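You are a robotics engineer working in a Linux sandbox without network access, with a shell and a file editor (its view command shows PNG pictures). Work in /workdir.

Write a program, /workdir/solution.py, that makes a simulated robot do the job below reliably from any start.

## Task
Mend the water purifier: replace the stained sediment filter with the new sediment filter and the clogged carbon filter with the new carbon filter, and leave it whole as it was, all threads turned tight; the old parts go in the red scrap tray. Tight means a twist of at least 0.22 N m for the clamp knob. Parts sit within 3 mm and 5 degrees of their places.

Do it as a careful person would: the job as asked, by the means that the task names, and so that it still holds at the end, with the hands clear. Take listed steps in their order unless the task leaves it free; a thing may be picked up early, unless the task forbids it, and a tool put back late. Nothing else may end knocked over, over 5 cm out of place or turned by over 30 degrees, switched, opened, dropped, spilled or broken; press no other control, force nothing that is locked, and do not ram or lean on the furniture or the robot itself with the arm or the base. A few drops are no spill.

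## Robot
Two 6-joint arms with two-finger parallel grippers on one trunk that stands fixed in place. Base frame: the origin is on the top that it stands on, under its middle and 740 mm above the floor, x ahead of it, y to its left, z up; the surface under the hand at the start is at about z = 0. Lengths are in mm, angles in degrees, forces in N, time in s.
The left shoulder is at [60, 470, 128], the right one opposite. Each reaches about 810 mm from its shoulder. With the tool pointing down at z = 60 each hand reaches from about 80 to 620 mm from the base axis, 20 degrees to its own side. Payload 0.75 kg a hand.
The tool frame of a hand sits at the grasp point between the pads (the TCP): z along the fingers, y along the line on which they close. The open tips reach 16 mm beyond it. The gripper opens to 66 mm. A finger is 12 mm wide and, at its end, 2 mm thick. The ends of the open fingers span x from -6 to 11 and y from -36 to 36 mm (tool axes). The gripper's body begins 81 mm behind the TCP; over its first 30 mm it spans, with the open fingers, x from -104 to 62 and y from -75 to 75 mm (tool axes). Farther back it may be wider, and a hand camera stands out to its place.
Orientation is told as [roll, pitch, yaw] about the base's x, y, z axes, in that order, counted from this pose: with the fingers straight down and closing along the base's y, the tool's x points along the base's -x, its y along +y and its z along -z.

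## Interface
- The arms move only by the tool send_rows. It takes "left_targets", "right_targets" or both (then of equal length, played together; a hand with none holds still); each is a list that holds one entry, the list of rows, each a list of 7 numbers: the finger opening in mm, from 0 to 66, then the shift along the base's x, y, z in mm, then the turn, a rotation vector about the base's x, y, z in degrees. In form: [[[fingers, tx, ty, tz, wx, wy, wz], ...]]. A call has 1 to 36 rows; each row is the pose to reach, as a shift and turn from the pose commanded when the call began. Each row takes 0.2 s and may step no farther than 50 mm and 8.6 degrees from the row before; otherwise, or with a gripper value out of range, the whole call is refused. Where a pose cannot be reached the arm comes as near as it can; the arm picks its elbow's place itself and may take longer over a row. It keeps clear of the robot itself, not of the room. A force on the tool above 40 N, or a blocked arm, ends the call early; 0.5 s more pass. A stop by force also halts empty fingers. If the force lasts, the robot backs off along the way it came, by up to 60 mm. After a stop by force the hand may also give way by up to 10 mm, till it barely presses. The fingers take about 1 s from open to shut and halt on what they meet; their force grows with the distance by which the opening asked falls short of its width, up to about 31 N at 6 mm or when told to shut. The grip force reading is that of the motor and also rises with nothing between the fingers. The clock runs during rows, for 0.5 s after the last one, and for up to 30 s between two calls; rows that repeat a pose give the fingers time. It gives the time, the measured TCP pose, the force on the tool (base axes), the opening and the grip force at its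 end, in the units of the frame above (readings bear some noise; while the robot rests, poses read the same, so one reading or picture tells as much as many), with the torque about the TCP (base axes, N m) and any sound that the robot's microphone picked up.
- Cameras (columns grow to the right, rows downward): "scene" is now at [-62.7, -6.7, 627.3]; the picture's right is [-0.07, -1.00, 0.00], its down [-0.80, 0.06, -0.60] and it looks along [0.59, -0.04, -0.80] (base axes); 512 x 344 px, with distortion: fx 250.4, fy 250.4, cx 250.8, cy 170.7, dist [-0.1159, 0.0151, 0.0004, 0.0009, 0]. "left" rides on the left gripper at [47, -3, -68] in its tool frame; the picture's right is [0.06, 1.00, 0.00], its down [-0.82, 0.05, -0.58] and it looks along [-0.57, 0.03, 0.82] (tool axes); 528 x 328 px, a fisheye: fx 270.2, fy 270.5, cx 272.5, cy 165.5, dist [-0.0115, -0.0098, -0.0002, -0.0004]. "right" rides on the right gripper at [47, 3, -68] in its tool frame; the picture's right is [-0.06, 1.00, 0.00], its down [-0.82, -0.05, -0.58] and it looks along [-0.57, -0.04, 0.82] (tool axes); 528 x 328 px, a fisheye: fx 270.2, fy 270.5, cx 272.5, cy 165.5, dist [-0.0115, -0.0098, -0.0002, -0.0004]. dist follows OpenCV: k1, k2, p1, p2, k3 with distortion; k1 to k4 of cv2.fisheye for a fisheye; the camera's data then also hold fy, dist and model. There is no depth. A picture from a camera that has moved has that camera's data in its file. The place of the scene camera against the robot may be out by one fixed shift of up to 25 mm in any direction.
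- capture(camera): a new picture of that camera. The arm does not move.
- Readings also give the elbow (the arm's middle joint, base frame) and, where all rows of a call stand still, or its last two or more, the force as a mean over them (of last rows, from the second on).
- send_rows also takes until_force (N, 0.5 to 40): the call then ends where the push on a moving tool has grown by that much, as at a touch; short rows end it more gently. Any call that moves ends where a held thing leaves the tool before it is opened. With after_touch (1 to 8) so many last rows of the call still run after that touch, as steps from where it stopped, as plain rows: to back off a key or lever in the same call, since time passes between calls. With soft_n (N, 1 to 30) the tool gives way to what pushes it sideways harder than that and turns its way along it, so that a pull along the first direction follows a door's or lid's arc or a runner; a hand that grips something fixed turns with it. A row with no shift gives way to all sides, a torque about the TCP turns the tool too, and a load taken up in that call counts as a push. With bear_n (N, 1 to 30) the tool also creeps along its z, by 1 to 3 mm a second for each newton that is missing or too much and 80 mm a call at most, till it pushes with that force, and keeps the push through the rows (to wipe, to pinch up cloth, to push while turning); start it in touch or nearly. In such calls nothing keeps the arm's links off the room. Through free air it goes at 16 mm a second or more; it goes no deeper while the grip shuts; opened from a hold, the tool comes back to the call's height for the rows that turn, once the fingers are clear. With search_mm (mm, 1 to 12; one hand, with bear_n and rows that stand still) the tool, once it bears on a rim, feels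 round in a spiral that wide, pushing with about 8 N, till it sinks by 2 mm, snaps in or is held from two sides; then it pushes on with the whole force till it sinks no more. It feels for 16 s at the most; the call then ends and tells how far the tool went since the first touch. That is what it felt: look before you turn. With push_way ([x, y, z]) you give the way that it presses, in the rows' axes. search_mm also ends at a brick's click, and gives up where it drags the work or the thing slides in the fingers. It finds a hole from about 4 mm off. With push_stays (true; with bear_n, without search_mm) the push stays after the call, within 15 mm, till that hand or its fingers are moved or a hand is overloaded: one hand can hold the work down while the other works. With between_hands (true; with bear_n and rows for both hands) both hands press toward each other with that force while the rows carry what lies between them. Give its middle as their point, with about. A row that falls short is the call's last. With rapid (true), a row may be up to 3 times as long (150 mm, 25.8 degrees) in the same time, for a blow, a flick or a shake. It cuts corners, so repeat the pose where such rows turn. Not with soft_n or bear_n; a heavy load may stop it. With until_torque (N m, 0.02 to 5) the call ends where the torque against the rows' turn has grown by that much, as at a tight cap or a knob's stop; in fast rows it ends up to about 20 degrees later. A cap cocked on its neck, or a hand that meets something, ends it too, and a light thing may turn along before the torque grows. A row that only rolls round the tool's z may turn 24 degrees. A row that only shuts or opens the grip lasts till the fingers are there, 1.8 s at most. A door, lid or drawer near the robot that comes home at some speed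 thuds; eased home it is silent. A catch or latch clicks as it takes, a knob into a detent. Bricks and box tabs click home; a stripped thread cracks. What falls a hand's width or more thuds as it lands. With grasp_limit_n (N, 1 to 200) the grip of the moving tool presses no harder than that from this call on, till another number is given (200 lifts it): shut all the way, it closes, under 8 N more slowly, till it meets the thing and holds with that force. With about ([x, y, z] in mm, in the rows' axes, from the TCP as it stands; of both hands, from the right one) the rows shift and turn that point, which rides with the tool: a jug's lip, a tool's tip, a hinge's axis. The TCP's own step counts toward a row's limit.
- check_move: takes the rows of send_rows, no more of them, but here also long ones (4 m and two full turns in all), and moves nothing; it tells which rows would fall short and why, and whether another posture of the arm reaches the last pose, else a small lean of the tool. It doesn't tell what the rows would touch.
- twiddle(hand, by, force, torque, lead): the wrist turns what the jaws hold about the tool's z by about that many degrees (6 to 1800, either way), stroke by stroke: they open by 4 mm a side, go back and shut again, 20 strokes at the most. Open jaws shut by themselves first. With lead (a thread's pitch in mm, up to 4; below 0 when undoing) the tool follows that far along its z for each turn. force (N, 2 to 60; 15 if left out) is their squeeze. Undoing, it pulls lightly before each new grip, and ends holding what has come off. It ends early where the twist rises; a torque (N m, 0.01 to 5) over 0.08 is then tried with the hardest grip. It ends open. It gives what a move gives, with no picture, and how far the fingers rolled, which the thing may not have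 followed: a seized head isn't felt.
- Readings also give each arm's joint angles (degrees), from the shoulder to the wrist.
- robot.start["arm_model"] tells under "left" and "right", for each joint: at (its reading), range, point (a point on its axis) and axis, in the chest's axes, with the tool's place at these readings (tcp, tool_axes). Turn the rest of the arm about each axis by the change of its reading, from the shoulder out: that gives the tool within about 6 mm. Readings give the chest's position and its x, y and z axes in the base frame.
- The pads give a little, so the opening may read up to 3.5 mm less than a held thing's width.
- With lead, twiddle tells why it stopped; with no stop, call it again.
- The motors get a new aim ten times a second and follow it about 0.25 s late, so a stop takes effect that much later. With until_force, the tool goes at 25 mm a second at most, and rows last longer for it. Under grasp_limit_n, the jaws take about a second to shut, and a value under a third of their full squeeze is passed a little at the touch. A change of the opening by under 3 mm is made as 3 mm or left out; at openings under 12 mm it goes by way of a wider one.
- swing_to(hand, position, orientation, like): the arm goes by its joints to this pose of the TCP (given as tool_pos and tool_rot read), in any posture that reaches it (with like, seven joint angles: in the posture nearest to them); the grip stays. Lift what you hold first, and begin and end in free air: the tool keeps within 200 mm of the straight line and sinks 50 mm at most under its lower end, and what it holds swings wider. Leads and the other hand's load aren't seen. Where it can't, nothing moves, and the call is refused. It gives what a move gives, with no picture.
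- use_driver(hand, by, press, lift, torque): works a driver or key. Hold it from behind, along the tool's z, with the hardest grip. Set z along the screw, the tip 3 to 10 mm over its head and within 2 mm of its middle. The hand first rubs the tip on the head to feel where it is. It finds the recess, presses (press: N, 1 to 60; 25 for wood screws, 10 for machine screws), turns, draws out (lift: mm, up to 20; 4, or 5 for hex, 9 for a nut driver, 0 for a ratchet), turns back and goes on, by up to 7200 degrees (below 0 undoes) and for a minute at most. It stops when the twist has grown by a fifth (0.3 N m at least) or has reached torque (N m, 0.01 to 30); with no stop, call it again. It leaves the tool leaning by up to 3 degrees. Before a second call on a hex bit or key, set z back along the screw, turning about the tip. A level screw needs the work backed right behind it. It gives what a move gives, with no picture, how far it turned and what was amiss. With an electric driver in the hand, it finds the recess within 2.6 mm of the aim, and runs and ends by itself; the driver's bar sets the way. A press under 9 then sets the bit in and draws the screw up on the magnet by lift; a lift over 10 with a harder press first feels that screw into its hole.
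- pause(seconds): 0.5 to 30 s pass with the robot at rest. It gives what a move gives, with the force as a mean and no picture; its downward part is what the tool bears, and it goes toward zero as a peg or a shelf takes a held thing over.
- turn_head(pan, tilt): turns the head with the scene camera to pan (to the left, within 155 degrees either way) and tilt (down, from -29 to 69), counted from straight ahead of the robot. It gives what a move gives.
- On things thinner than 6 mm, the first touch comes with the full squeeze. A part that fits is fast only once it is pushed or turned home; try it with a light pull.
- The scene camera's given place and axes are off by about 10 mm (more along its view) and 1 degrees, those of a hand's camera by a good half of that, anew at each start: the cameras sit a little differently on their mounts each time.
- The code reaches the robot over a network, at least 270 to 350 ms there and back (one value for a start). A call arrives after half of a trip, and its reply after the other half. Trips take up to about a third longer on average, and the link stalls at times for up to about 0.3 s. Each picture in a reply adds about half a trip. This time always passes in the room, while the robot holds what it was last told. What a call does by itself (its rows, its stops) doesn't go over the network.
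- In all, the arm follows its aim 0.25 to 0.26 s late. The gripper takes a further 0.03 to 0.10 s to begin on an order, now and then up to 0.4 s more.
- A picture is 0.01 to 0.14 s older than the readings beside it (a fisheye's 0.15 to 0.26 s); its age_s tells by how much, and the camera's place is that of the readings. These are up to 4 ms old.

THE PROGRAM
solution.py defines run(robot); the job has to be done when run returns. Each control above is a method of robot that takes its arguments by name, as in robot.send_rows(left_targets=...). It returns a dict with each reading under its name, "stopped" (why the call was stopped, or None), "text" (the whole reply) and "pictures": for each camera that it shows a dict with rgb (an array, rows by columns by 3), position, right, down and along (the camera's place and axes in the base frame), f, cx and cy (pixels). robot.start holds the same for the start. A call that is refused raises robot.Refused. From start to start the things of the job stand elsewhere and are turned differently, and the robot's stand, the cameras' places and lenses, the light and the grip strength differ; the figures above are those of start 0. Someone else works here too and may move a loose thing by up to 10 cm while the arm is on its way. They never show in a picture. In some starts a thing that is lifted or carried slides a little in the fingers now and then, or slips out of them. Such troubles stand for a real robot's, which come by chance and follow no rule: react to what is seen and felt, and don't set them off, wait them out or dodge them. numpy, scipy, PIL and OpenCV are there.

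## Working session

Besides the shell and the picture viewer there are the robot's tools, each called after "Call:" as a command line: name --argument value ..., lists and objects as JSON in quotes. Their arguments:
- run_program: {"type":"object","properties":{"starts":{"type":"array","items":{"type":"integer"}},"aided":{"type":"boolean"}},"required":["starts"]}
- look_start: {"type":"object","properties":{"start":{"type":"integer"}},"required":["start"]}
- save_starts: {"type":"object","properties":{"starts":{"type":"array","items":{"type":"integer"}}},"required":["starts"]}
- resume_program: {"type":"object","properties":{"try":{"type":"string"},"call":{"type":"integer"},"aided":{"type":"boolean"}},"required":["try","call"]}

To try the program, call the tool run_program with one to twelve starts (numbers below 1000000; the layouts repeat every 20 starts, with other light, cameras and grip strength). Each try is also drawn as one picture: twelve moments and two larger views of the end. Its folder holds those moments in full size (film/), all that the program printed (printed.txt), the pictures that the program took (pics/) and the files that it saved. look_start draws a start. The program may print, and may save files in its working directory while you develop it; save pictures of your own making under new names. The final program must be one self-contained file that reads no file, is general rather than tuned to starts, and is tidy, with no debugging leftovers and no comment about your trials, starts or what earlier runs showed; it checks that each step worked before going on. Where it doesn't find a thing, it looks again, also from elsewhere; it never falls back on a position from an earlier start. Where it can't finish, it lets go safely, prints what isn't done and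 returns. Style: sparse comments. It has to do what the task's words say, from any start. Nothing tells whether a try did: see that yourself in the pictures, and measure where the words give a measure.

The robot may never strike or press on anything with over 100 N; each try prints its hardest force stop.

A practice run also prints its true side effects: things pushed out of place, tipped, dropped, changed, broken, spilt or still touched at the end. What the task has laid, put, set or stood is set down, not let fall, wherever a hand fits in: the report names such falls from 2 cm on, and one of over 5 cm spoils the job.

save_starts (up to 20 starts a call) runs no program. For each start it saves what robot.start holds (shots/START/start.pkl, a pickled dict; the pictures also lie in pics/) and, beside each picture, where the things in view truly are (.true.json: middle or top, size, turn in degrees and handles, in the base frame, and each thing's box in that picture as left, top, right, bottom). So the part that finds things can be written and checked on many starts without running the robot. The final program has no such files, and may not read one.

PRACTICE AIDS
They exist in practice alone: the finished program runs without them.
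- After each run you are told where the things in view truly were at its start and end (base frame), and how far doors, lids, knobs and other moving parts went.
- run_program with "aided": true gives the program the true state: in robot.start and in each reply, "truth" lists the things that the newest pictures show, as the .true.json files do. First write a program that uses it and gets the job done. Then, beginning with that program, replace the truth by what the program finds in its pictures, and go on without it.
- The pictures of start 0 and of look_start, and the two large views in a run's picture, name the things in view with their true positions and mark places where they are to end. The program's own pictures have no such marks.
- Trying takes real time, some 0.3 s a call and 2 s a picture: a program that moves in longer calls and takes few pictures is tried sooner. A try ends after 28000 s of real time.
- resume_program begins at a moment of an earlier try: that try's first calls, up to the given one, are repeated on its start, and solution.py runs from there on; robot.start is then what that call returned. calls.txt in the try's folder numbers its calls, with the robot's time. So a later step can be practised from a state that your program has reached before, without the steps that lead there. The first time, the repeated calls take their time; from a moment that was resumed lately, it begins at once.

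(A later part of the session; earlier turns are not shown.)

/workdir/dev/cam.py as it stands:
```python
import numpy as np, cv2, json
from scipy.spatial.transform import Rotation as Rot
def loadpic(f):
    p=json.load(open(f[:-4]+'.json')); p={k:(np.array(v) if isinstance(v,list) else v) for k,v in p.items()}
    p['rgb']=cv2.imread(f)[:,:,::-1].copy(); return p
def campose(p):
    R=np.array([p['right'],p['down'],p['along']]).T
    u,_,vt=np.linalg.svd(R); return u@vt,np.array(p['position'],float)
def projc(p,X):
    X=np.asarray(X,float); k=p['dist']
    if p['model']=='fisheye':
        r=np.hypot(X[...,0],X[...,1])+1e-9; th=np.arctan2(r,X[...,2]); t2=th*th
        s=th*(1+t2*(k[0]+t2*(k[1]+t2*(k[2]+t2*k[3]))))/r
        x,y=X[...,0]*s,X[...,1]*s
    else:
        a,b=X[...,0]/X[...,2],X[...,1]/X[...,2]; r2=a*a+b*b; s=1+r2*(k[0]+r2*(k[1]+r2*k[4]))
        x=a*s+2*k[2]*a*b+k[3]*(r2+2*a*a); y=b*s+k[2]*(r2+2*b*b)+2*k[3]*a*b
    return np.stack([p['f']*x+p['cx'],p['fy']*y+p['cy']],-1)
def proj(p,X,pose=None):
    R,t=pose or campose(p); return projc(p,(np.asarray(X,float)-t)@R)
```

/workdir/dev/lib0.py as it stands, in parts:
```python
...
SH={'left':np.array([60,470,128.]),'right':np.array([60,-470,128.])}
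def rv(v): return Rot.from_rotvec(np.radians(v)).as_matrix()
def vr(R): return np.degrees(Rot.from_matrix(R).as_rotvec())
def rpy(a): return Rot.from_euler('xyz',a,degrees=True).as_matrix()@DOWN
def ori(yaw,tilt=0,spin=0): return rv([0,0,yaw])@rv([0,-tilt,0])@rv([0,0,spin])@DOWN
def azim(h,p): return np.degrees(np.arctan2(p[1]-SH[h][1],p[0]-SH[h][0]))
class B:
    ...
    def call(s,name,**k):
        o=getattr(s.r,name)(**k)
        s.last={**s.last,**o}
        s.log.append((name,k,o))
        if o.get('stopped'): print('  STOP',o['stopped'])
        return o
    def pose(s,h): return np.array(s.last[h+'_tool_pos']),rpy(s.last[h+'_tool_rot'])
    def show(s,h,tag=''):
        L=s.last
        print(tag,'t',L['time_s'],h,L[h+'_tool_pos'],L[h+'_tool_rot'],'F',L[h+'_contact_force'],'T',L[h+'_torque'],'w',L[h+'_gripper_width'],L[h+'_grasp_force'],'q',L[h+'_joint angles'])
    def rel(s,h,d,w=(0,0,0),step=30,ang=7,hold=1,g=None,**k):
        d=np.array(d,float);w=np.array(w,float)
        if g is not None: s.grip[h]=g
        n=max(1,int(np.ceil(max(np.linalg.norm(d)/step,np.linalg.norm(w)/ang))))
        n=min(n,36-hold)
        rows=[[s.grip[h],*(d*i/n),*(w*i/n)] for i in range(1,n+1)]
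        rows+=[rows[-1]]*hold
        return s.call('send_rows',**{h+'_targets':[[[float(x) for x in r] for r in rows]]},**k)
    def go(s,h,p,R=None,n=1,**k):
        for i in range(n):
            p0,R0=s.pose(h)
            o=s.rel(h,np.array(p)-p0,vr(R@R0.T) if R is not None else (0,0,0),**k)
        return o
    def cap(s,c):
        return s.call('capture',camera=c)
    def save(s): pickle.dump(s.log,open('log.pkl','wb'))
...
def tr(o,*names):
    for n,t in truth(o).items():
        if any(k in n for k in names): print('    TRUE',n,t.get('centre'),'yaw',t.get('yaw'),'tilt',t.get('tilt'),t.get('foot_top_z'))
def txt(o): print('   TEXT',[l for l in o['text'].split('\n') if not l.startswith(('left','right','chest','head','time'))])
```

View /workdir/v/m.png

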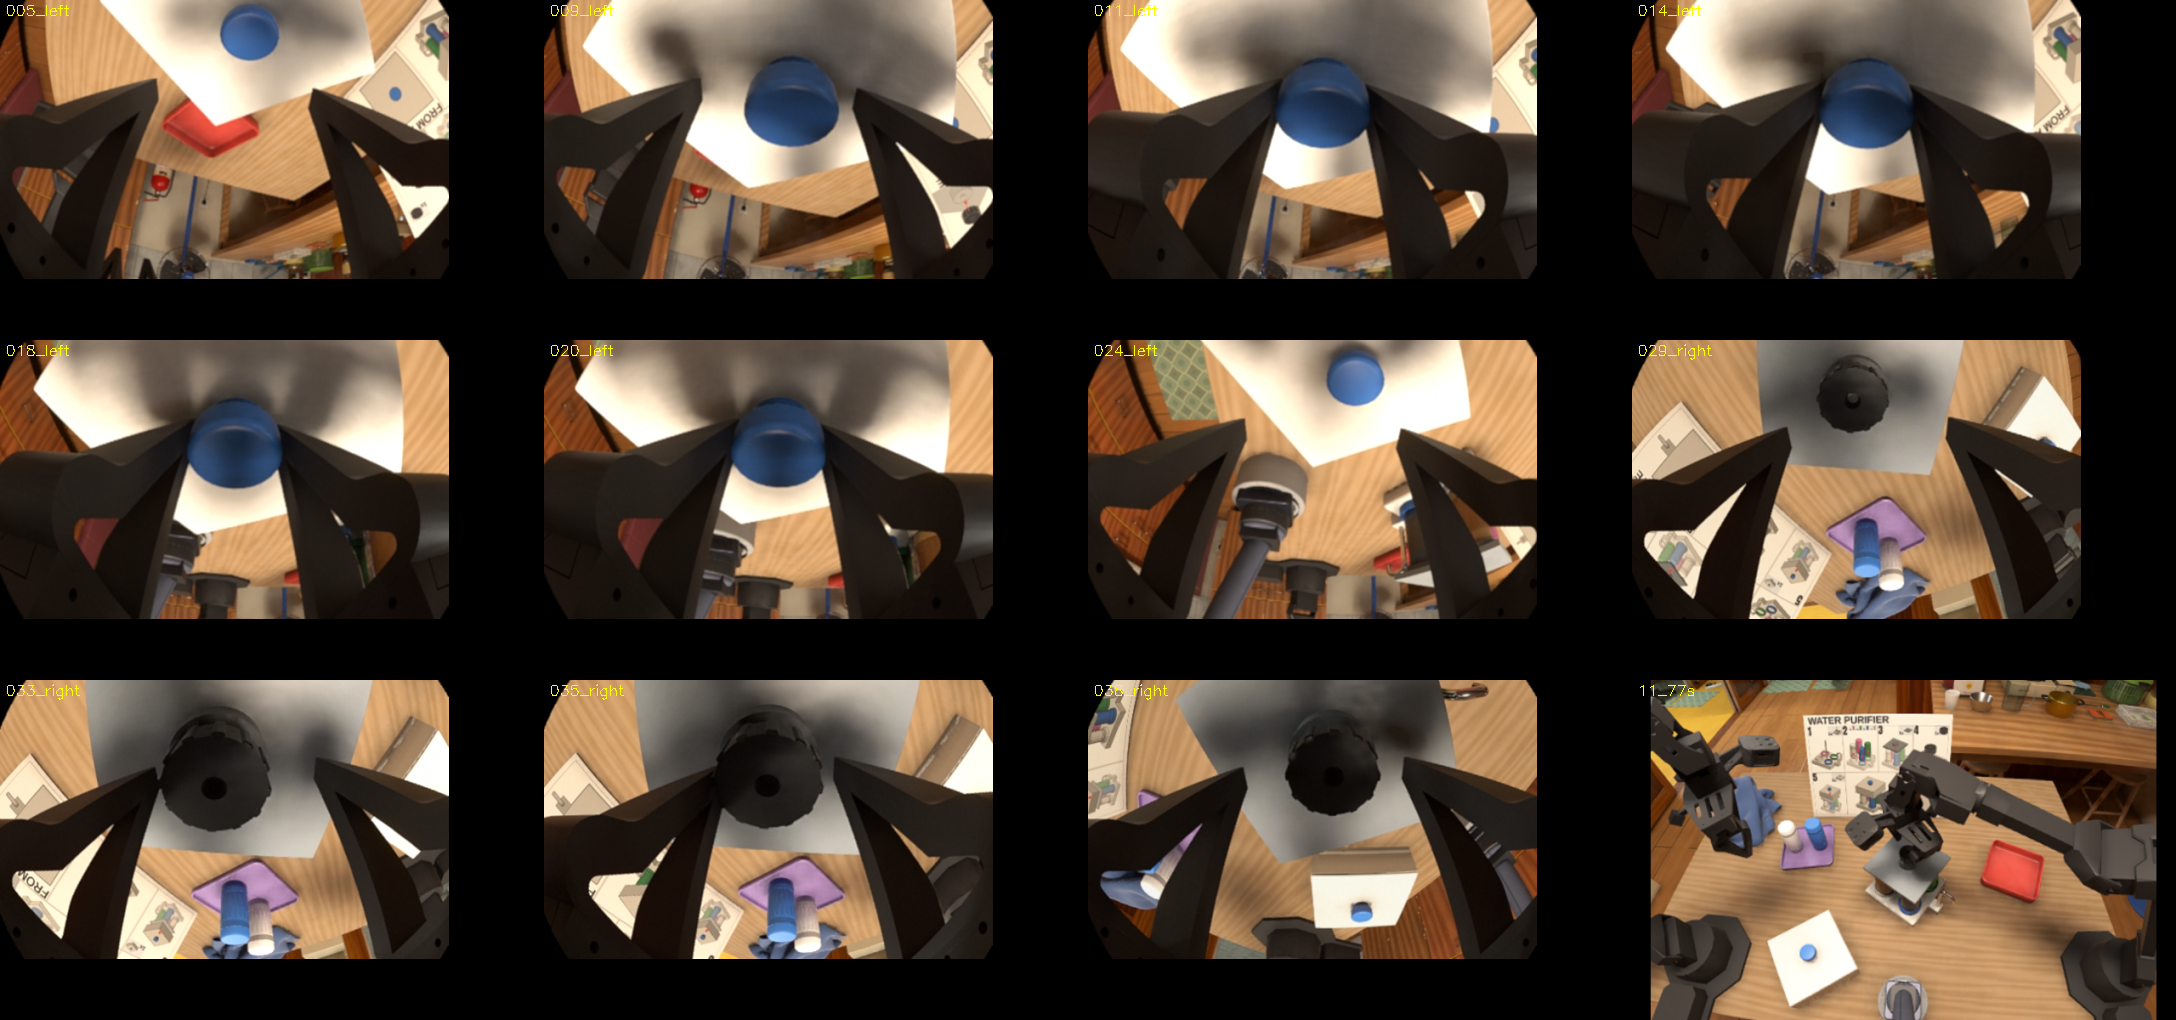

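```bash
cd /workdir; python3 -c "
import sys,pickle; sys.path.insert(0,'dev')
from cam import *
from lib0 import *
np.set_printoptions(precision=2,suppress=True)
ims=[]
for i in range(20):
  s=pickle.load(open(f'shots/{i}/start.pkl','rb'))
  for h in ['left','right']:
    p=s['pictures'][h]; R,t=campose(p); Rt=rpy(s[h+'_tool_rot']); pt=np.array(s[h+'_tool_pos'])
    if i<5: print(i,h,Rt.T@(t-pt),vr(Rt.T@R),p['f'],p['cx'],p['cy'],p['dist'],p['rgb'].shape, s['pictures']['scene']['f'])
    im=p['rgb'][:,:,::-1].copy()
    im=cv2.resize(im,None,fx=2,fy=2,interpolation=cv2.INTER_CUBIC)
    for y in (-33,33):
        for x in (-6,6):
            u=proj(p,pt+Rt@[x,y,16]); cv2.circle(im,tuple(np.int32(u*2+.5)),2,(0,255,0),-1)
    if i<6: ims.append((255*(im[120:480,240:860]/255.)**.6).astype('u1'))
cv2.imwrite('v/m.png',np.vstack([np.hstack(ims[k:k+3]) for k in range(0,12,3)]))
"
```

```text
0 left [ 46.31  -3.2  -68.71] [-28.1  -26.48  83.66] 270.2 272.5 165.5 [-0.01 -0.01 -0.   -0.  ] (328, 528, 3) 250.4
0 right [ 47.18   3.33 -67.8 ] [-26.85 -28.61  90.25] 270.2 272.5 165.5 [-0.01 -0.01 -0.   -0.  ] (328, 528, 3) 250.4
1 left [ 46.5   -3.64 -68.7 ] [-28.   -26.48  83.6 ] 270.2 272.5 165.5 [-0.01 -0.01 -0.   -0.  ] (328, 528, 3) 279.9
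1 right [ 46.71   3.26 -67.7 ] [-26.84 -28.59  90.16] 270.2 272.5 165.5 [-0.01 -0.01 -0.   -0.  ] (328, 528, 3) 279.9
2 left [ 46.03  -2.58 -68.83] [-28.13 -26.29  83.68] 270.2 272.5 165.5 [-0.01 -0.01 -0.   -0.  ] (328, 528, 3) 308.9
2 right [ 47.26   3.37 -67.51] [-26.86 -28.36  90.23] 270.2 272.5 165.5 [-0.01 -0.01 -0.   -0.  ] (328, 528, 3) 308.9
3 left [ 48.04  -2.42 -68.86] [-28.12 -26.38  83.68] 270.2 272.5 165.5 [-0.01 -0.01 -0.   -0.  ] (328, 528, 3) 279.2
3 right [ 46.5    2.24 -67.49] [-26.87 -28.42  90.2 ] 270.2 272.5 165.5 [-0.01 -0.01 -0.   -0.  ] (328, 528, 3) 279.2
4 left [ 46.54  -2.96 -68.67] [-28.09 -26.43  83.51] 270.2 272.5 165.5 [-0.01 -0.01 -0.   -0.  ] (328, 528, 3) 249.3
4 right [ 47.4    3.32 -67.79] [-26.99 -28.53  90.09] 270.2 272.5 165.5 [-0.01 -0.01 -0.   -0.  ] (328, 528, 3) 249.3
```

View /workdir/v/m.png

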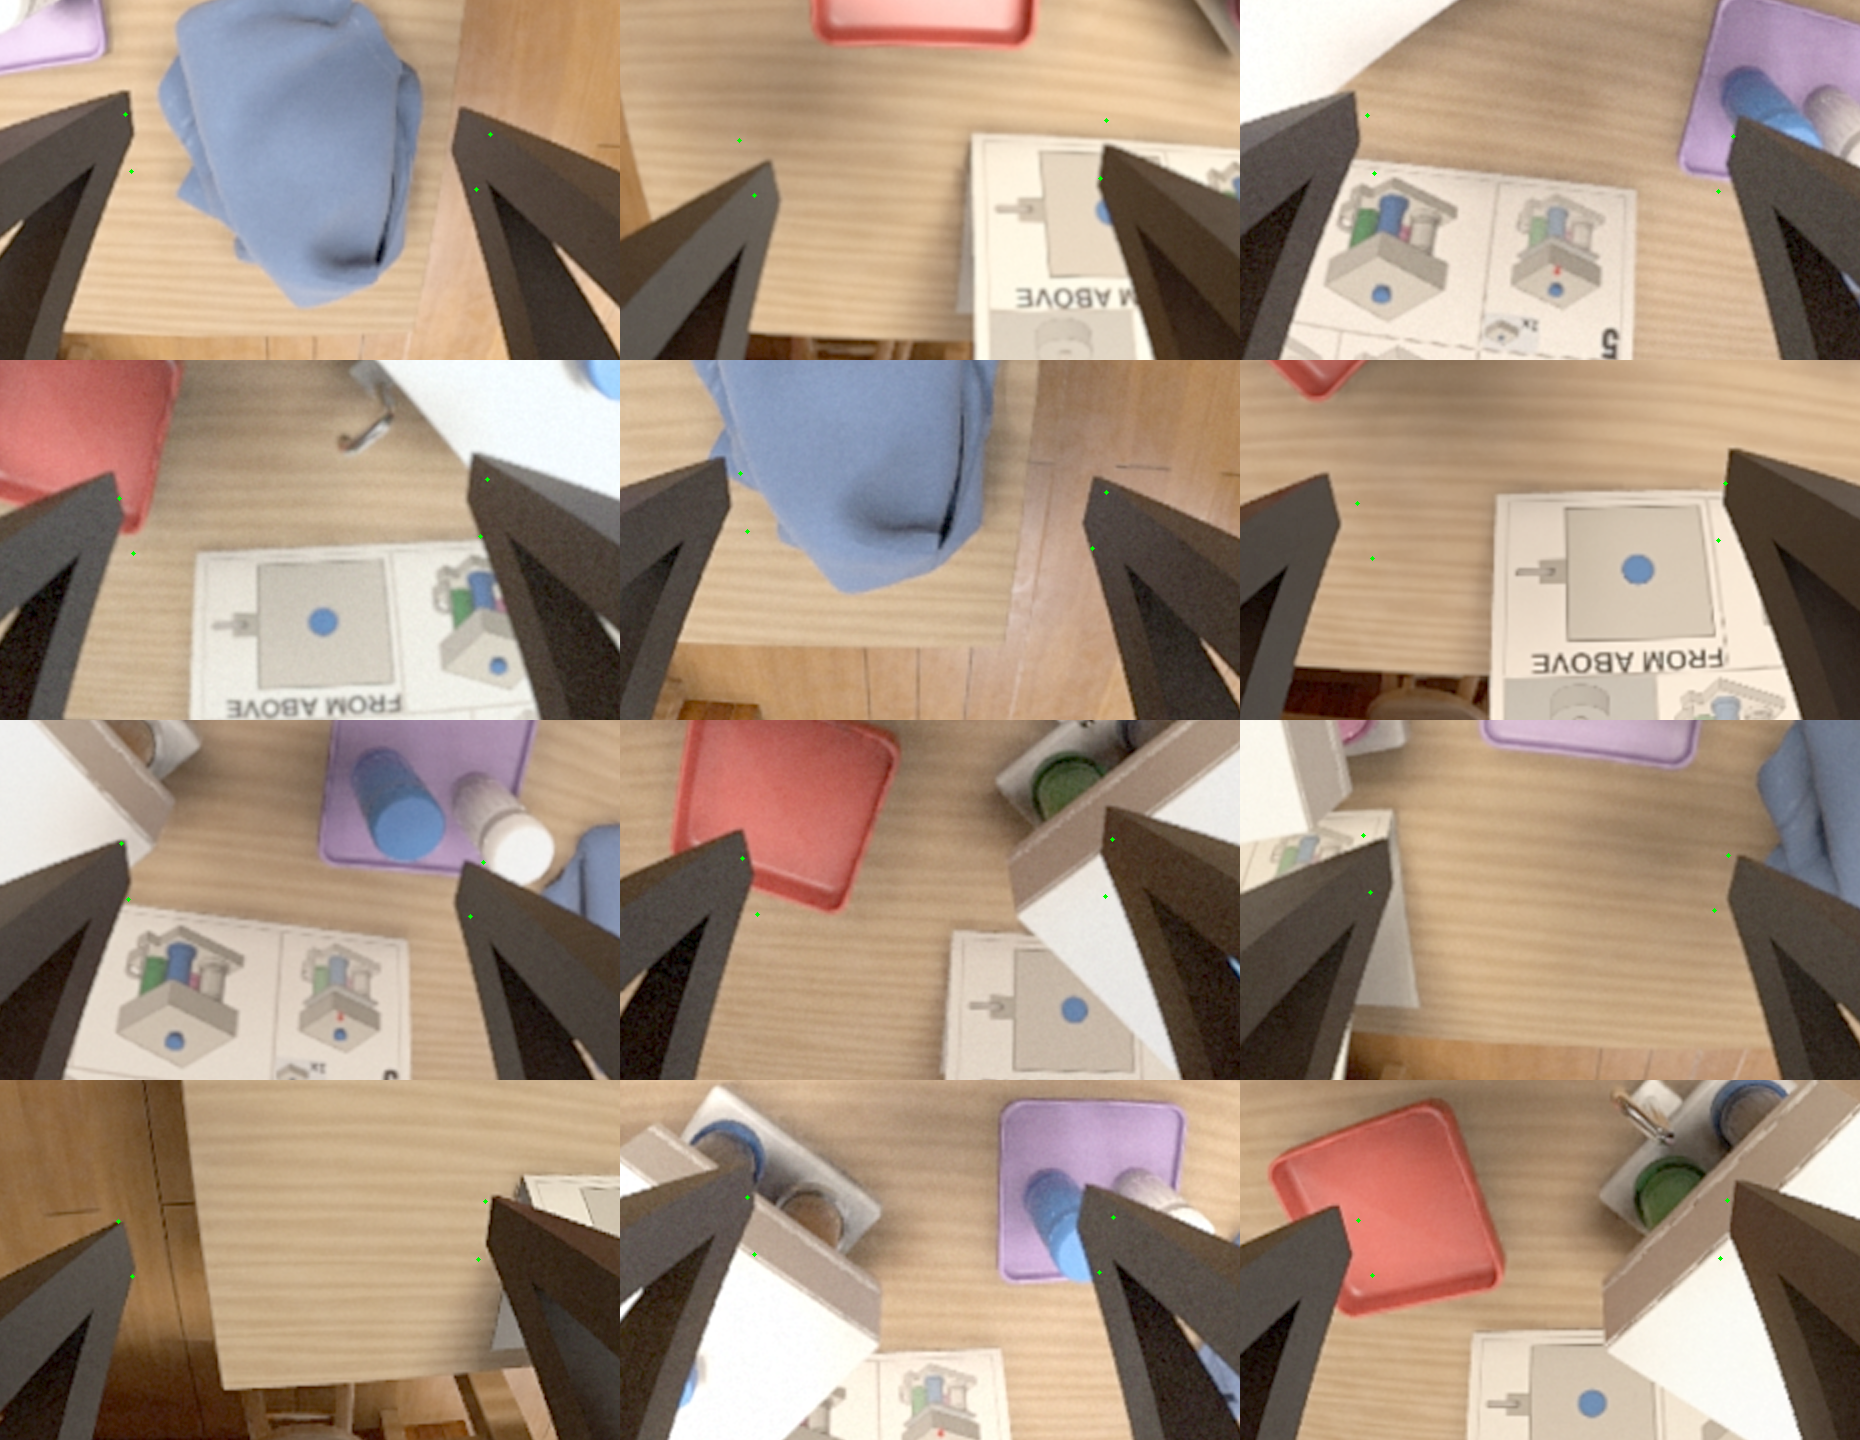

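```bash
cd /workdir; tail -9 runs/005_start6/calls.txt; cat > dev/e4.py <<'E'
def run(robot):
    b=B(robot); h='right'
    p,R=b.pose(h)
    b.go(h,p-R[:,1]*7.5+[0,0,-3],R,n=2); b.show(h); b.cap(h)
    for i in range(4):
        o=b.call('twiddle',hand=h,by=-720,force=25,lead=-2); txt(o); b.show(h); tr(b.cap(h),'knob','head','water')
        if b.last[h+'_grasp_force']>5: break
    b.save()
E
cat dev/lib0.py dev/e4.py > solution.py
```

```text
22 38.2 s send_rows
23 38.6 s capture
24 40.8 s send_rows
25 42.0 s send_rows
26 42.4 s capture
27 44.5 s send_rows
28 44.9 s capture
29 75.9 s twiddle
30 76.3 s capture
```

Call:
resume_program --try "runs/005_start6" --call 26 --aided true

```text
start 6: the program ran to its end; ended at 117 s after 7 calls; force stops 0; side effects: none; picture: runs/006_start6/film.png
truly, at the start (base frame, mm): water purifier middle [252.0, -22.0, 83.0], turned -125.0 degrees; new sediment filter middle [385.0, 326.0, 54.0], turned -81.0 degrees; new carbon filter middle [397.0, 255.0, 54.0], turned -81.0 degrees; purifier cover middle [268.0, 1.0, 164.0], turned -125.0 degrees; stained sediment filter middle [258.0, 53.0, 76.0], turned -125.0 degrees; clogged carbon filter middle [215.0, -9.0, 76.0], turned -125.0 degrees; scrap top [330.0, -288.0, 4.0], turned -113.0 degrees; red scrap tray middle [330.0, -288.0, 15.0], turned -113.0 degrees; purple spares tray middle [391.0, 291.0, 7.0], turned -81.0 degrees; purifier leaflet middle [612.0, 96.0, 133.0], turned -88.0 degrees
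truly, at the end (base frame, mm): water purifier middle [252.0, -22.0, 83.0], turned -125.0 degrees; new sediment filter middle [385.0, 326.0, 54.0], turned -81.0 degrees; new carbon filter middle [397.0, 255.0, 54.0], turned -81.0 degrees; membrane filter middle [278.0, -52.0, 76.0], turned -125.0 degrees; filter head middle [268.0, 0.0, 136.0], turned -125.0 degrees; purifier cover middle [77.0, 199.0, 39.0], turned -146.0 degrees; clamp knob middle [268.0, 1.0, 163.0], turned -10.0 degrees; stained sediment filter middle [258.0, 53.0, 76.0], turned -125.0 degrees; clogged carbon filter middle [215.0, -9.0, 76.0], turned -125.0 degrees; scrap top [330.0, -288.0, 4.0], turned -113.0 degrees; red scrap tray middle [330.0, -288.0, 15.0], turned -113.0 degrees; purple spares tray middle [391.0, 291.0, 7.0], turned -81.0 degrees; purifier leaflet middle [612.0, 96.0, 133.0], turned -88.0 degrees
 t 45.0 right [276.0, -1.9, 166.2] [-0.2, 0.0, 66.2] F [4.8, 11.9, 2.1] T [-0.07, 0.06, -0.07] w 66.1 0.0 q [65.3, 33.8, 0.0, 52.0, -0.2, 94.2, -1.0]
  STOP the force on the tool changed by as much as was asked; the commanded pose is now the measured one
   TEXT ['stopped: the force on the tool changed by as much as was asked; the commanded pose is now the measured one', 'fingers rolled: -126.0', 'strokes: 4']
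 t 111.4 right [271.4, -7.5, 198.3] [0.2, -0.4, -119.4] F [-2.3, -5.2, -4.6] T [0.06, 0.03, -0.08] w 66.1 0.1 q [65.5, 33.3, 0.0, 46.7, -0.2, 100.3, -175.2]
    TRUE water purifier [252.0, -22.0, 83.0] yaw -125.0 tilt 0 [0.0, 166.0]
    TRUE filter head [268.0, 0.0, 136.0] yaw -125.0 tilt 0 [119.0, 152.0]
    TRUE clamp knob [268.0, 1.0, 163.0] yaw -10.0 tilt 0 [152.0, 173.0]
  STOP the jaws are shut, and hold nothing
   TEXT ['fingers rolled: 0.0', 'strokes: 0', 'stopped: the jaws are shut, and hold nothing']
 t 116.1 right [272.4, -6.5, 199.6] [0.3, 0.1, -119.3] F [4.0, 7.8, 2.6] T [-0.04, 0.07, 0.08] w 0.0 22.2 q [65.5, 33.2, 0.0, 46.6, -0.3, 100.1, -175.2]
    TRUE water purifier [252.0, -22.0, 83.0] yaw -125.0 tilt 0 [0.0, 166.0]
    TRUE filter head [268.0, 0.0, 136.0] yaw -125.0 tilt 0 [119.0, 152.0]
    TRUE clamp knob [268.0, 1.0, 163.0] yaw -10.0 tilt 0 [152.0, 173.0]
```

```bash
cd /workdir; cat > dev/e5.py <<'E'
def run(robot):
    b=B(robot); rng=np.random.default_rng(0)
    for h,sg in (('left',1),('right',-1)):
        p=np.array([150,sg*250,200.]); b.go(h,[200,sg*250,300],ori(azim(h,p))); b.go(h,p,ori(azim(h,p),-25))
        for g in (66,50,36,20,0,66):
            b.rel(h,[0,0,0],g=g,hold=2); b.cap(h)
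        b.go(h,[200,sg*300,300],ori(azim(h,p)))
    h='right'; c=np.array([268,1,0.]); a=azim(h,c)
    for z,t,s,d in [(260,0,0,0),(230,0,0,0),(230,0,60,0),(230,0,120,0),(230,0,60,0),(230,0,0,0),(230,0,-60,0),(230,0,-120,0),(230,0,0,0),(230,15,0,0),(230,30,0,0),(230,-15,0,-50)]:
        b.go(h,c+[0,d,z],ori(a,t,s),n=1); b.cap(h)
    b.go(h,c+[0,0,235],ori(a))
    for i in range(70):
        sc=[1,2,4][i%3]
        d=rng.normal(size=3)*sc; w=rng.normal(size=3)*sc*.25
        p,R=b.pose(h); d+=(c+[0,0,235]-p)*.2
        b.rel(h,d,w,hold=[0,2,5][i//24])
    for e in b.log:
        e[2].pop('truth',None)
    b.save()
E
cat dev/lib0.py dev/e5.py > solution.py
```

```text
(no output)
```

Call:
run_program --starts '[6]'

```text
start 6: the program ran to its end; ended at 183 s after 125 calls; force stops 0; side effects: none; picture: runs/007_start6/film.png
truly, at the start (base frame, mm): water purifier middle [252.0, -22.0, 83.0], turned -125.0 degrees; new sediment filter middle [385.0, 326.0, 54.0], turned -81.0 degrees; new carbon filter middle [397.0, 255.0, 54.0], turned -81.0 degrees; purifier cover middle [268.0, 1.0, 164.0], turned -125.0 degrees; stained sediment filter middle [258.0, 53.0, 76.0], turned -125.0 degrees; clogged carbon filter middle [215.0, -9.0, 76.0], turned -125.0 degrees; scrap top [330.0, -288.0, 4.0], turned -113.0 degrees; red scrap tray middle [330.0, -288.0, 15.0], turned -113.0 degrees; purple spares tray middle [391.0, 291.0, 7.0], turned -81.0 degrees; purifier leaflet middle [612.0, 96.0, 133.0], turned -88.0 degrees
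truly, at the end (base frame, mm): water purifier middle [252.0, -22.0, 83.0], turned -125.0 degrees; new sediment filter middle [385.0, 326.0, 54.0], turned -81.0 degrees; new carbon filter middle [397.0, 255.0, 54.0], turned -81.0 degrees; membrane filter middle [278.0, -52.0, 76.0], turned -125.0 degrees; mineral filter middle [321.0, 10.0, 76.0], turned -125.0 degrees; purifier cover middle [268.0, 1.0, 164.0], turned -125.0 degrees; stained sediment filter middle [258.0, 53.0, 76.0], turned -125.0 degrees; clogged carbon filter middle [215.0, -9.0, 76.0], turned -125.0 degrees; scrap top [330.0, -288.0, 4.0], turned -113.0 degrees; purple spares tray middle [391.0, 291.0, 7.0], turned -81.0 degrees; red scrap tray middle [330.0, -288.0, 15.0], turned -113.0 degrees; purifier leaflet middle [612.0, 96.0, 133.0], turned -88.0 degrees
```

```bash
cd /workdir; cat >> dev/lib0.py <<'E'
def Rz(a): return rv([0,0,a])
def Ry(a): return rv([0,a,0])
def fk(h,q):
    R1=Rz(q[0])@Ry(q[1]); R2=R1@Ry(q[2]); R=R2@Rz(q[3])@Ry(q[4])@Rz(q[5])
    return SH[h]+R1@[59.6,0,300]+R2@[0,0,300]+R@[0,0,199.7],R
def ik(h,p,R):
    w=p-R[:,2]*199.7-SH[h]; a=np.degrees(np.arctan2(w[1],w[0])); r=np.hypot(w[0],w[1]); d=np.hypot(r,w[2])
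    L=np.hypot(59.6,300); off=np.degrees(np.arctan2(59.6,300))
    e=np.degrees(np.arccos(np.clip((d*d-L*L-300**2)/(2*L*300),-1,1)))
    q1=np.degrees(np.arctan2(r,w[2])-np.arctan2(300*np.sin(np.radians(e)),L+300*np.cos(np.radians(e))))-off
    M=(Rz(a)@Ry(q1+e+off)).T@R
    return np.array([a,q1,e+off,*Rot.from_matrix(M).as_euler('ZYZ',degrees=True)])
def qread(o,h):
    q=np.array(o[h+'_joint angles'])[[0,1,3,4,5,6]]
    return q*([1]*6 if h=='right' else [-1,1,1,-1,1,-1])
E
cat > dev/a1.py <<'E'
import sys; sys.path.insert(0,'dev')
from lib0 import *
np.set_printoptions(precision=2,suppress=True,linewidth=200)
L=pickle.load(open('runs/007_start6/log.pkl','rb')); s=pickle.load(open('shots/6/start.pkl','rb'))
h='right'; pc,Rc=np.array(s[h+'_tool_pos']),rpy(s[h+'_tool_rot'])
D=[]
for n,k,o in L:
    if n!='send_rows' or h+'_targets' not in k: continue
    r=np.array(k[h+'_targets'][0][-1]); pc=pc+r[1:4]; Rc=rv(r[4:])@Rc
    p,R=np.array(o[h+'_tool_pos']),rpy(o[h+'_tool_rot'])
    qc=ik(h,pc,Rc); q=ik(h,p,R)
    D.append((qc,q,qread(o,h),o[h+'_contact_force']))
for i in list(range(1,22))+list(range(24,34))+list(range(75,92)):
    qc,q,qr,F=D[i]
    print(i,'dcmd',qc-D[i-1][0],'dq',q-D[i-1][1],'err',qc-q) if i>22 else print(i,'dcmd',(qc-D[i-1][0]).round(0),'err',qc-q,'ik-read',q-qr)
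E
python3 dev/a1.py
```

```text
1 dcmd [11. 11. 13. -1.  1. 11.] err [ 1.06  0.98  0.56 -0.87 -0.92  0.75] ik-read [-0.04 -0.07  0.03  0.01 -0.06  0.05]
2 dcmd [0. 0. 0. 0. 0. 0.] err [ 1.05  0.93  0.52 -0.87 -0.94  0.73] ik-read [-0.03 -0.02  0.07  0.02 -0.04  0.06]
3 dcmd [0. 0. 0. 0. 0. 0.] err [ 1.04  0.81  0.5  -0.87 -1.    0.72] ik-read [-0.02 -0.01 -0.01  0.02  0.01 -0.03]
4 dcmd [0. 0. 0. 0. 0. 0.] err [ 0.99  0.78  0.45 -0.89 -1.01  0.68] ik-read [ 0.02  0.03  0.04 -0.06  0.03  0.12]
5 dcmd [0. 0. 0. 0. 0. 0.] err [ 0.91  0.8   0.28 -0.83 -0.77  0.62] ik-read [ 0.01  0.    0.12 -0.03 -0.12  0.08]
6 dcmd [0. 0. 0. 0. 0. 0.] err [ 0.89  0.82  0.24 -0.89 -0.75  0.68] ik-read [ 0.02 -0.02  0.05 -0.06 -0.14  0.02]
7 dcmd [0. 0. 0. 0. 0. 0.] err [ 0.92  0.79  0.22 -0.92 -0.8   0.6 ] ik-read [ 0.    0.01  0.07 -0.03 -0.08  0.1 ]
8 dcmd [-16. -18.  -6.  -0.  -1. -16.] err [ 0.94 -0.56  0.72 -1.24 -1.65  0.49] ik-read [ 0.01 -0.01  0.01  0.02 -0.07 -0.01]
9 dcmd [ 15.  70. -90.  -1.  19.  15.] err [ 0.7   3.22 -5.48 -1.53  1.76  0.05] ik-read [ 0.06  0.5  -0.99 -0.04  0.48  0.09]
10 dcmd [ 0. -3. 13.  0. -9.  1.] err [ 0.72  3.09 -7.87 -1.19  3.29  0.23] ik-read [-0.06 -0.04  0.08 -0.01 -0.14  0.07]
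11 dcmd [ -1.  -1.  -0.   2.   0. -60.] err [ 0.3   0.85 -1.66 -1.26 -1.16 -0.17] ik-read [-0.01 -0.15  0.28  0.08 -0.24  0.03]
12 dcmd [ -1.  -2.   6.   0.  -4. -61.] err [-0.05 -1.36  1.46 -0.1  -3.15 -0.07] ik-read [ 0.04 -0.02 -0.02  0.02  0.01  0.02]
13 dcmd [ 2.  1. -3. -4.  3. 60.] err [ 0.76  0.1  -0.95 -1.31 -1.4   0.72] ik-read [-0.03  0.11 -0.18 -0.    0.11  0.06]
14 dcmd [ 0.  4. -7.  0.  4. 61.] err [ 0.7   3.88 -8.23 -1.15  3.09  0.33] ik-read [ 0.05  0.    0.08 -0.02 -0.07 -0.02]
15 dcmd [-0.  4. -9.  1.  5. 60.] err [  0.34   8.37 -18.06  -0.31   8.99   0.23] ik-read [ 0.07 -0.03 -0.11 -0.04  0.14  0.13]
16 dcmd [-0. -1.  0.  1.  0. 60.] err [ -0.19   7.37 -14.43   1.37   6.27   0.4 ] ik-read [ 0.01  0.15 -0.23 -0.07  0.16  0.02]
17 dcmd [  -0.    1.    0.    1.    1. -120.] err [  0.36   5.94 -11.42  -1.31   4.9   -0.37] ik-read [ 0.01  0.07 -0.15 -0.05 -0.03  0.01]
18 dcmd [  0. -26.  48.  -1. -39.  -0.] err [ 0.6   0.62 -2.44 -1.5   0.25  0.84] ik-read [-0.03  0.02 -0.03  0.01  0.01  0.05]
19 dcmd [  0. -12.  20.  -1. -24.   1.] err [ 0.96  0.74 -1.97 -2.18 -0.02  1.87] ik-read [-0.   -0.04  0.03 -0.02 -0.09  0.02]
20 dcmd [ -2.  36. -64.  -0.  74.  -5.] err [  0.35   7.97 -15.33  -1.65   7.12  -0.6 ] ik-read [-0.03 -0.07  0.22 -0.02 -0.16 -0.02]
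21 dcmd [  2.   1.  -3.   1. -12.   3.] err [  0.78   7.57 -14.76  -1.47   6.42   0.1 ] ik-read [ 0.01 -0.18  0.3  -0.   -0.22  0.11]
24 dcmd [ 1.29 -2.86  6.28 -0.81 -2.9   1.34] dq [ 1.42 -2.26  7.3  -0.91 -3.61  1.  ] err [  0.73   4.33 -10.36  -1.57   4.51   0.16]
25 dcmd [-0.1   2.85 -6.28 -0.12  3.04 -0.4 ] dq [-0.03 -0.07 -0.89 -0.13  0.36  0.02] err [  0.65   7.25 -15.75  -1.57   7.19  -0.25]
26 dcmd [-0.13  0.04  0.   -0.46  0.27 -0.49] dq [-0.    0.29 -1.68 -0.35  1.29 -0.08] err [  0.52   7.   -14.07  -1.68   6.17  -0.66]
27 dcmd [ 0.14 -3.85  7.35  0.58 -3.91  0.26] dq [-0.01 -0.71  2.73  0.35 -1.83 -0.02] err [ 0.67  3.86 -9.44 -1.45  4.09 -0.37]
28 dcmd [ 0.02 -0.87  1.03 -0.15 -0.65 -0.4 ] dq [ 0.02 -0.63  0.57 -0.12 -0.34 -0.22] err [ 0.67  3.62 -8.98 -1.48  3.78 -0.56]
29 dcmd [-0.54  4.14 -8.39  0.58  4.61 -1.45] dq [-0.09  1.47 -5.17  0.15  3.17 -1.21] err [  0.22   6.29 -12.2   -1.06   5.22  -0.8 ]
30 dcmd [-0.41  0.49  0.   -0.58  0.56 -1.39] dq [-0.08  4.78 -9.43  0.02  5.04 -0.79] err [-0.11  2.   -2.76 -1.66  0.74 -1.4 ]
31 dcmd [ 0.14 -0.04  0.   -0.22 -0.23  0.2 ] dq [-0.02  0.18 -0.4   0.    0.02  0.08] err [ 0.05  1.79 -2.36 -1.89  0.49 -1.27]
32 dcmd [-0.11 -0.3   0.    0.04  0.59  0.01] dq [-0.08 -2.16  5.8   0.02 -2.74 -0.  ] err [ 0.02  3.65 -8.16 -1.88  3.82 -1.26]
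33 dcmd [-0.15  0.43  0.   -1.07  1.53 -1.47] dq [ 0.    0.14 -0.19 -0.    0.05  0.  ] err [-0.13  3.94 -7.97 -2.95  5.31 -2.73]
75 dcmd [ 0.85 -0.1   0.   -1.45  0.23 -0.19] dq [ 0.76  0.25 -2.24 -1.67  1.5  -0.15] err [  0.81   7.23 -10.18  -4.56   8.85  -3.43]
76 dcmd [-0.12  0.01  0.   -0.04  0.07 -0.08] dq [ 0.02  0.29 -0.9  -0.06  0.49 -0.2 ] err [ 0.67  6.94 -9.27 -4.54  8.43 -3.32]
77 dcmd [-0.23 -0.14  0.    0.09  0.3  -0.1 ] dq [-0.06 -0.63  1.8   0.09 -0.87  0.04] err [  0.5    7.44 -11.07  -4.55   9.6   -3.46]
78 dcmd [ 0.24 -0.19  0.   -2.2   1.17 -1.42] dq [ 0.05  3.63 -8.71 -2.53  6.04 -2.56] err [ 0.69  3.61 -2.36 -4.21  4.73 -2.31]
79 dcmd [-0.01  0.3   0.   -0.2  -0.   -0.1 ] dq [ 0.    0.04  2.7   0.14 -1.76  0.15] err [ 0.68  3.87 -5.05 -4.56  6.49 -2.56]
80 dcmd [-0.27  0.11  0.    0.47 -1.    0.71] dq [-0.03  1.27 -4.32 -0.2   1.43  0.17] err [ 0.45  2.71 -0.74 -3.89  4.06 -2.02]
81 dcmd [-0.69  0.17  0.    0.83 -0.43 -1.23] dq [-0.71 -0.06  0.24  1.08 -0.72 -1.11] err [ 0.47  2.95 -0.98 -4.14  4.36 -2.14]
82 dcmd [ 0.4   0.05  0.   -0.17  0.12  0.55] dq [-0.01  0.54 -0.98 -0.06  0.48  0.16] err [ 0.88  2.45  0.   -4.26  3.99 -1.75]
83 dcmd [-0.02  0.03  0.    0.47 -0.24  0.48] dq [ 0.01 -1.43  2.91  0.21 -1.44  0.41] err [ 0.85  3.91 -2.91 -3.99  5.19 -1.68]
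84 dcmd [-0.12  0.68  0.    0.66  0.06 -0.58] dq [ 0.03  0.51 -0.09  0.33  0.14  0.28] err [ 0.7   4.08 -2.82 -3.66  5.11 -2.55]
85 dcmd [ 0.25  0.15  0.   -0.39  0.14  0.01] dq [-0.    0.12 -0.25  0.1   0.14  0.02] err [ 0.95  4.11 -2.57 -4.15  5.1  -2.56]
86 dcmd [ 0.42  0.1   0.   -0.66  0.01 -0.07] dq [ 0.64 -2.03  6.65 -0.45 -3.72  0.56] err [ 0.73  6.24 -9.22 -4.36  8.84 -3.18]
87 dcmd [-0.38 -0.11  0.    0.11  0.71 -0.64] dq [ 0.02  0.74 -4.04 -0.19  3.23 -0.74] err [ 0.33  5.39 -5.18 -4.05  6.31 -3.08]
88 dcmd [-0.11 -0.09  0.   -0.09 -0.12 -0.28] dq [-0.18  1.11 -2.24 -0.05  1.07 -0.43] err [ 0.41  4.19 -2.94 -4.1   5.12 -2.92]
89 dcmd [ 0.62  0.2   0.   -0.27 -0.82  0.15] dq [ 0.21 -1.86  6.36 -0.   -4.54  0.44] err [ 0.81  6.25 -9.3  -4.36  8.85 -3.22]
90 dcmd [ 0.05 -0.37  0.    0.7   0.08  3.47] dq [ 0.3  -0.36  0.1  -0.01  0.04  3.26] err [ 0.56  6.24 -9.4  -3.65  8.88 -3.01]
91 dcmd [-0.01 -0.21  0.    0.35  0.15  0.16] dq [-0.02  0.41 -1.83  0.42  1.12 -0.06] err [ 0.57  5.61 -7.57 -3.72  7.91 -2.8 ]
```

```bash
cd /workdir; cat > dev/e6.py <<'E'
def run(robot):
    b=B(robot); h='right'
    pc,Rc=b.pose(h); out=[]
    def cmd(q,hold=1,**k):
        nonlocal pc,Rc
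        p,R=fk(h,q); o=b.rel(h,p-pc,vr(R@Rc.T),hold=hold,**k); pc,Rc=p,R
        out.append((q.copy(),ik(h,*b.pose(h)),o[h+'_contact_force'],o[h+'_torque'],o['time_s']))
    for P in ([250,-250,250],[230,-20,250]):
        q=ik(h,np.array(P,float),ori(azim(h,P),8)); cmd(q); cmd(q)
        for s,n in ((1,5),(-1,10),(1,10)):
            for i in range(n):
                q=q+s*np.array([.25,-.25,.25,.4,.4,.4]); cmd(q)
        for i in range(3): cmd(q,hold=8)
    pickle.dump(out,open('ramp.pkl','wb'))
E
cat dev/lib0.py dev/e6.py > solution.py
```

```text
(no output)
```

Call:
run_program --starts '[6,0]' --aided true

```text
start 6: the program ran to its end; ended at 86 s after 60 calls; force stops 0; side effects: none; picture: runs/008_start6/film.png
truly, at the start (base frame, mm): water purifier middle [252.0, -22.0, 83.0], turned -125.0 degrees; new sediment filter middle [385.0, 326.0, 54.0], turned -81.0 degrees; new carbon filter middle [397.0, 255.0, 54.0], turned -81.0 degrees; purifier cover middle [268.0, 1.0, 164.0], turned -125.0 degrees; stained sediment filter middle [258.0, 53.0, 76.0], turned -125.0 degrees; clogged carbon filter middle [215.0, -9.0, 76.0], turned -125.0 degrees; scrap top [330.0, -288.0, 4.0], turned -113.0 degrees; red scrap tray middle [330.0, -288.0, 15.0], turned -113.0 degrees; purple spares tray middle [391.0, 291.0, 7.0], turned -81.0 degrees; purifier leaflet middle [612.0, 96.0, 133.0], turned -88.0 degrees
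truly, at the end (base frame, mm): water purifier middle [252.0, -22.0, 83.0], turned -125.0 degrees; new sediment filter middle [385.0, 326.0, 54.0], turned -81.0 degrees; new carbon filter middle [397.0, 255.0, 54.0], turned -81.0 degrees; purifier cover middle [268.0, 1.0, 164.0], turned -125.0 degrees; stained sediment filter middle [258.0, 53.0, 76.0], turned -125.0 degrees; clogged carbon filter middle [215.0, -9.0, 76.0], turned -125.0 degrees; scrap top [330.0, -288.0, 4.0], turned -113.0 degrees; red scrap tray middle [330.0, -288.0, 15.0], turned -113.0 degrees; purple spares tray middle [391.0, 291.0, 7.0], turned -81.0 degrees; purifier leaflet middle [612.0, 96.0, 133.0], turned -88.0 degrees

start 0: the program ran to its end; ended at 83 s after 60 calls; force stops 0; side effects: none; picture: runs/008_start0/film.png
truly, at the start (base frame, mm): water purifier middle [245.0, -114.0, 83.0], turned -132.0 degrees; new sediment filter middle [299.0, 289.0, 54.0], turned -87.0 degrees; new carbon filter middle [302.0, 217.0, 54.0], turned -87.0 degrees; membrane filter middle [267.0, -147.0, 76.0], turned -132.0 degrees; mineral filter middle [318.0, -91.0, 76.0], turned -132.0 degrees; purifier cover middle [264.0, -94.0, 164.0], turned -132.0 degrees; stained sediment filter middle [261.0, -40.0, 76.0], turned -132.0 degrees; clogged carbon filter middle [210.0, -96.0, 76.0], turned -132.0 degrees; scrap top [302.0, -334.0, 4.0], turned -90.0 degrees; red scrap tray middle [302.0, -334.0, 15.0], turned -90.0 degrees; blue shorts middle [461.0, 478.0, 34.0], its own corners (two of the hem, then the upper outer ends) [[471.0, 524.0, 1.0], [342.0, 515.0, 1.0], [343.0, 410.0, 6.0], [491.0, 385.0, 2.0]], the middle of its top edge [385.0, 458.0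, 1.0], 18% lying open; purple spares tray middle [300.0, 253.0, 7.0], turned -87.0 degrees; purifier leaflet middle [549.0, -86.0, 133.0], turned -90.0 degrees
truly, at the end (base frame, mm): water purifier middle [245.0, -114.0, 83.0], turned -132.0 degrees; new sediment filter middle [299.0, 289.0, 54.0], turned -87.0 degrees; new carbon filter middle [302.0, 217.0, 54.0], turned -87.0 degrees; mineral filter middle [318.0, -91.0, 76.0], turned -132.0 degrees; purifier cover middle [264.0, -94.0, 164.0], turned -132.0 degrees; stained sediment filter middle [261.0, -40.0, 76.0], turned -132.0 degrees; clogged carbon filter middle [210.0, -96.0, 76.0], turned -132.0 degrees; scrap top [302.0, -334.0, 4.0], turned -90.0 degrees; blue shorts middle [461.0, 478.0, 34.0], its own corners (two of the hem, then the upper outer ends) [[471.0, 524.0, 1.0], [342.0, 515.0, 1.0], [343.0, 410.0, 6.0], [491.0, 385.0, 2.0]], the middle of its top edge [385.0, 458.0, 1.0], 18% lying open; purifier leaflet middle [549.0, -86.0, 133.0], turned -90.0 degrees; purple spares tray middle [300.0, 253.0, 7.0], turned -87.0 degrees; red scrap tray middle [302.0, -334.0, 15.0], turned -90.0 degrees
```

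```bash
cd /workdir; cat > dev/a2.py <<'E'
import sys; sys.path.insert(0,'dev')
from lib0 import *
W=np.full((800,1800,3),255,'u1')
for k,f in enumerate(['runs/008_start6/ramp.pkl','runs/008_start0/ramp.pkl']):
    D=pickle.load(open(f,'rb'))
    for j in range(6):
        for part,col in ((D[:30],(255,0,0)),(D[30:],(0,0,255))):
            qc=np.array([d[0][j] for d in part]); q=np.array([d[1][j] for d in part])
            pts=np.stack([j*300+150+(qc-qc[0])*60,k*400+200-(q-qc[0])*60],-1).astype('i4')
            cv2.polylines(W,[pts],False,col,1)
            for p in pts: cv2.circle(W,tuple(p),2,col,-1)
        cv2.line(W,(j*300+30,k*400+320),(j*300+270,k*400+80),(150,150,150))
cv2.imwrite('v/m.png',W)
np.set_printoptions(precision=2,suppress=True,linewidth=200)
for d in D[30:]: print(d[0]-d[1],d[2],d[3])
E
python3 dev/a2.py
```

```text
[ 0.36  0.32 -1.44 -0.57  0.82 -0.26] [-3.5, -6.6, -4.6] [0.08, 0.05, -0.07]
[ 0.36  0.3  -1.41 -0.57  0.81 -0.27] [-0.9, -4.4, -2.0] [-0.05, 0.04, -0.06]
[ 0.59 -0.01 -0.67 -0.37  0.29  0.09] [-2.3, -3.9, -2.6] [-0.07, -0.02, -0.03]
[ 0.41 -0.28 -0.41 -0.17  0.3   0.45] [0.4, 2.7, 1.7] [0.0, -0.1, 0.03]
[ 0.65 -0.45 -0.32 -0.35  0.18  0.59] [0.9, -0.7, -0.4] [0.02, -0.08, 0.07]
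[ 0.43 -0.8  -0.05 -0.2   0.19  0.38] [2.6, 5.8, 2.9] [-0.1, -0.04, 0.01]
[ 0.43 -0.85 -0.62 -0.17  0.64  0.31] [4.2, 9.9, 3.4] [-0.04, -0.07, 0.05]
[ 0.17 -0.51 -1.05 -0.26  0.32 -0.17] [0.3, -0.5, -1.6] [-0.07, 0.08, 0.03]
[-0.06 -0.24 -1.18 -0.59  0.36 -0.03] [-0.9, -2.6, -3.5] [-0.05, 0.1, -0.08]
[-0.   -0.03 -0.76 -0.72  0.01 -0.01] [-4.8, -8.0, -3.4] [0.02, 0.04, -0.05]
[ 0.02  0.16 -0.76 -0.77  0.1   0.09] [-2.1, -2.7, -1.8] [-0.06, 0.1, -0.04]
[-0.02  0.16 -0.82 -0.81 -0.14  0.03] [-3.3, -8.7, -4.9] [-0.03, 0.08, -0.09]
[-0.06  0.05 -0.73 -0.76  0.58 -0.03] [0.5, 1.4, 1.5] [-0.07, 0.06, -0.06]
[-0.27 -0.04 -0.71 -0.69  0.05 -0.18] [-3.4, -8.4, -4.6] [0.08, 0.04, -0.06]
[-0.09 -0.34 -0.1  -0.77 -0.45 -0.04] [-4.1, -8.7, -4.6] [0.01, 0.1, -0.03]
[-0.25 -0.23 -0.3  -0.52 -0.34 -0.14] [-3.4, -6.4, -2.4] [-0.1, 0.07, -0.06]
[-0.24 -0.1  -0.57 -0.68 -0.28 -0.18] [-2.7, -6.8, -3.2] [-0.02, 0.08, -0.06]
[ 0.06 -0.35 -0.6  -0.59  0.38  0.26] [2.2, 5.2, 4.1] [-0.08, -0.02, 0.0]
[ 0.27 -0.64 -0.48 -0.19  0.24  0.13] [2.0, 3.8, 1.4] [0.06, -0.07, 0.07]
[ 0.13 -0.93 -0.41 -0.01  0.35  0.05] [3.4, 10.4, 3.1] [0.0, -0.08, 0.09]
[ 0.36 -1.07 -0.43 -0.36  0.1   0.1 ] [0.5, 2.2, -1.6] [0.0, -0.08, 0.06]
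[ 0.27 -1.08 -0.3  -0.31  0.27  0.05] [4.0, 9.9, 3.8] [0.02, -0.06, 0.04]
[ 0.19 -1.12 -0.33 -0.16  0.26 -0.  ] [4.1, 9.6, 3.1] [0.06, -0.1, 0.06]
[ 0.18 -1.2  -0.06 -0.02  0.47  0.03] [4.0, 10.6, 3.9] [0.05, -0.1, 0.06]
[ 0.32 -1.28 -0.   -0.3   0.31  0.07] [4.1, 9.6, 4.3] [0.0, -0.11, 0.08]
[ 0.29 -1.27  0.05 -0.06  0.27 -0.04] [3.4, 9.3, 2.1] [0.02, -0.08, 0.06]
[ 0.12 -1.07 -0.37 -0.15  0.5   0.09] [3.0, 9.9, 4.3] [-0.1, 0.0, 0.08]
[ 0.13 -1.02 -0.45 -0.26  0.54  0.1 ] [4.1, 9.3, 2.9] [-0.09, -0.03, 0.05]
[ 0.11 -0.99 -0.46 -0.25  0.52  0.08] [3.3, 8.3, 2.7] [-0.09, -0.02, 0.05]
[ 0.09 -0.98 -0.4  -0.25  0.46  0.05] [3.6, 6.9, 2.8] [-0.05, -0.01, 0.06]
```

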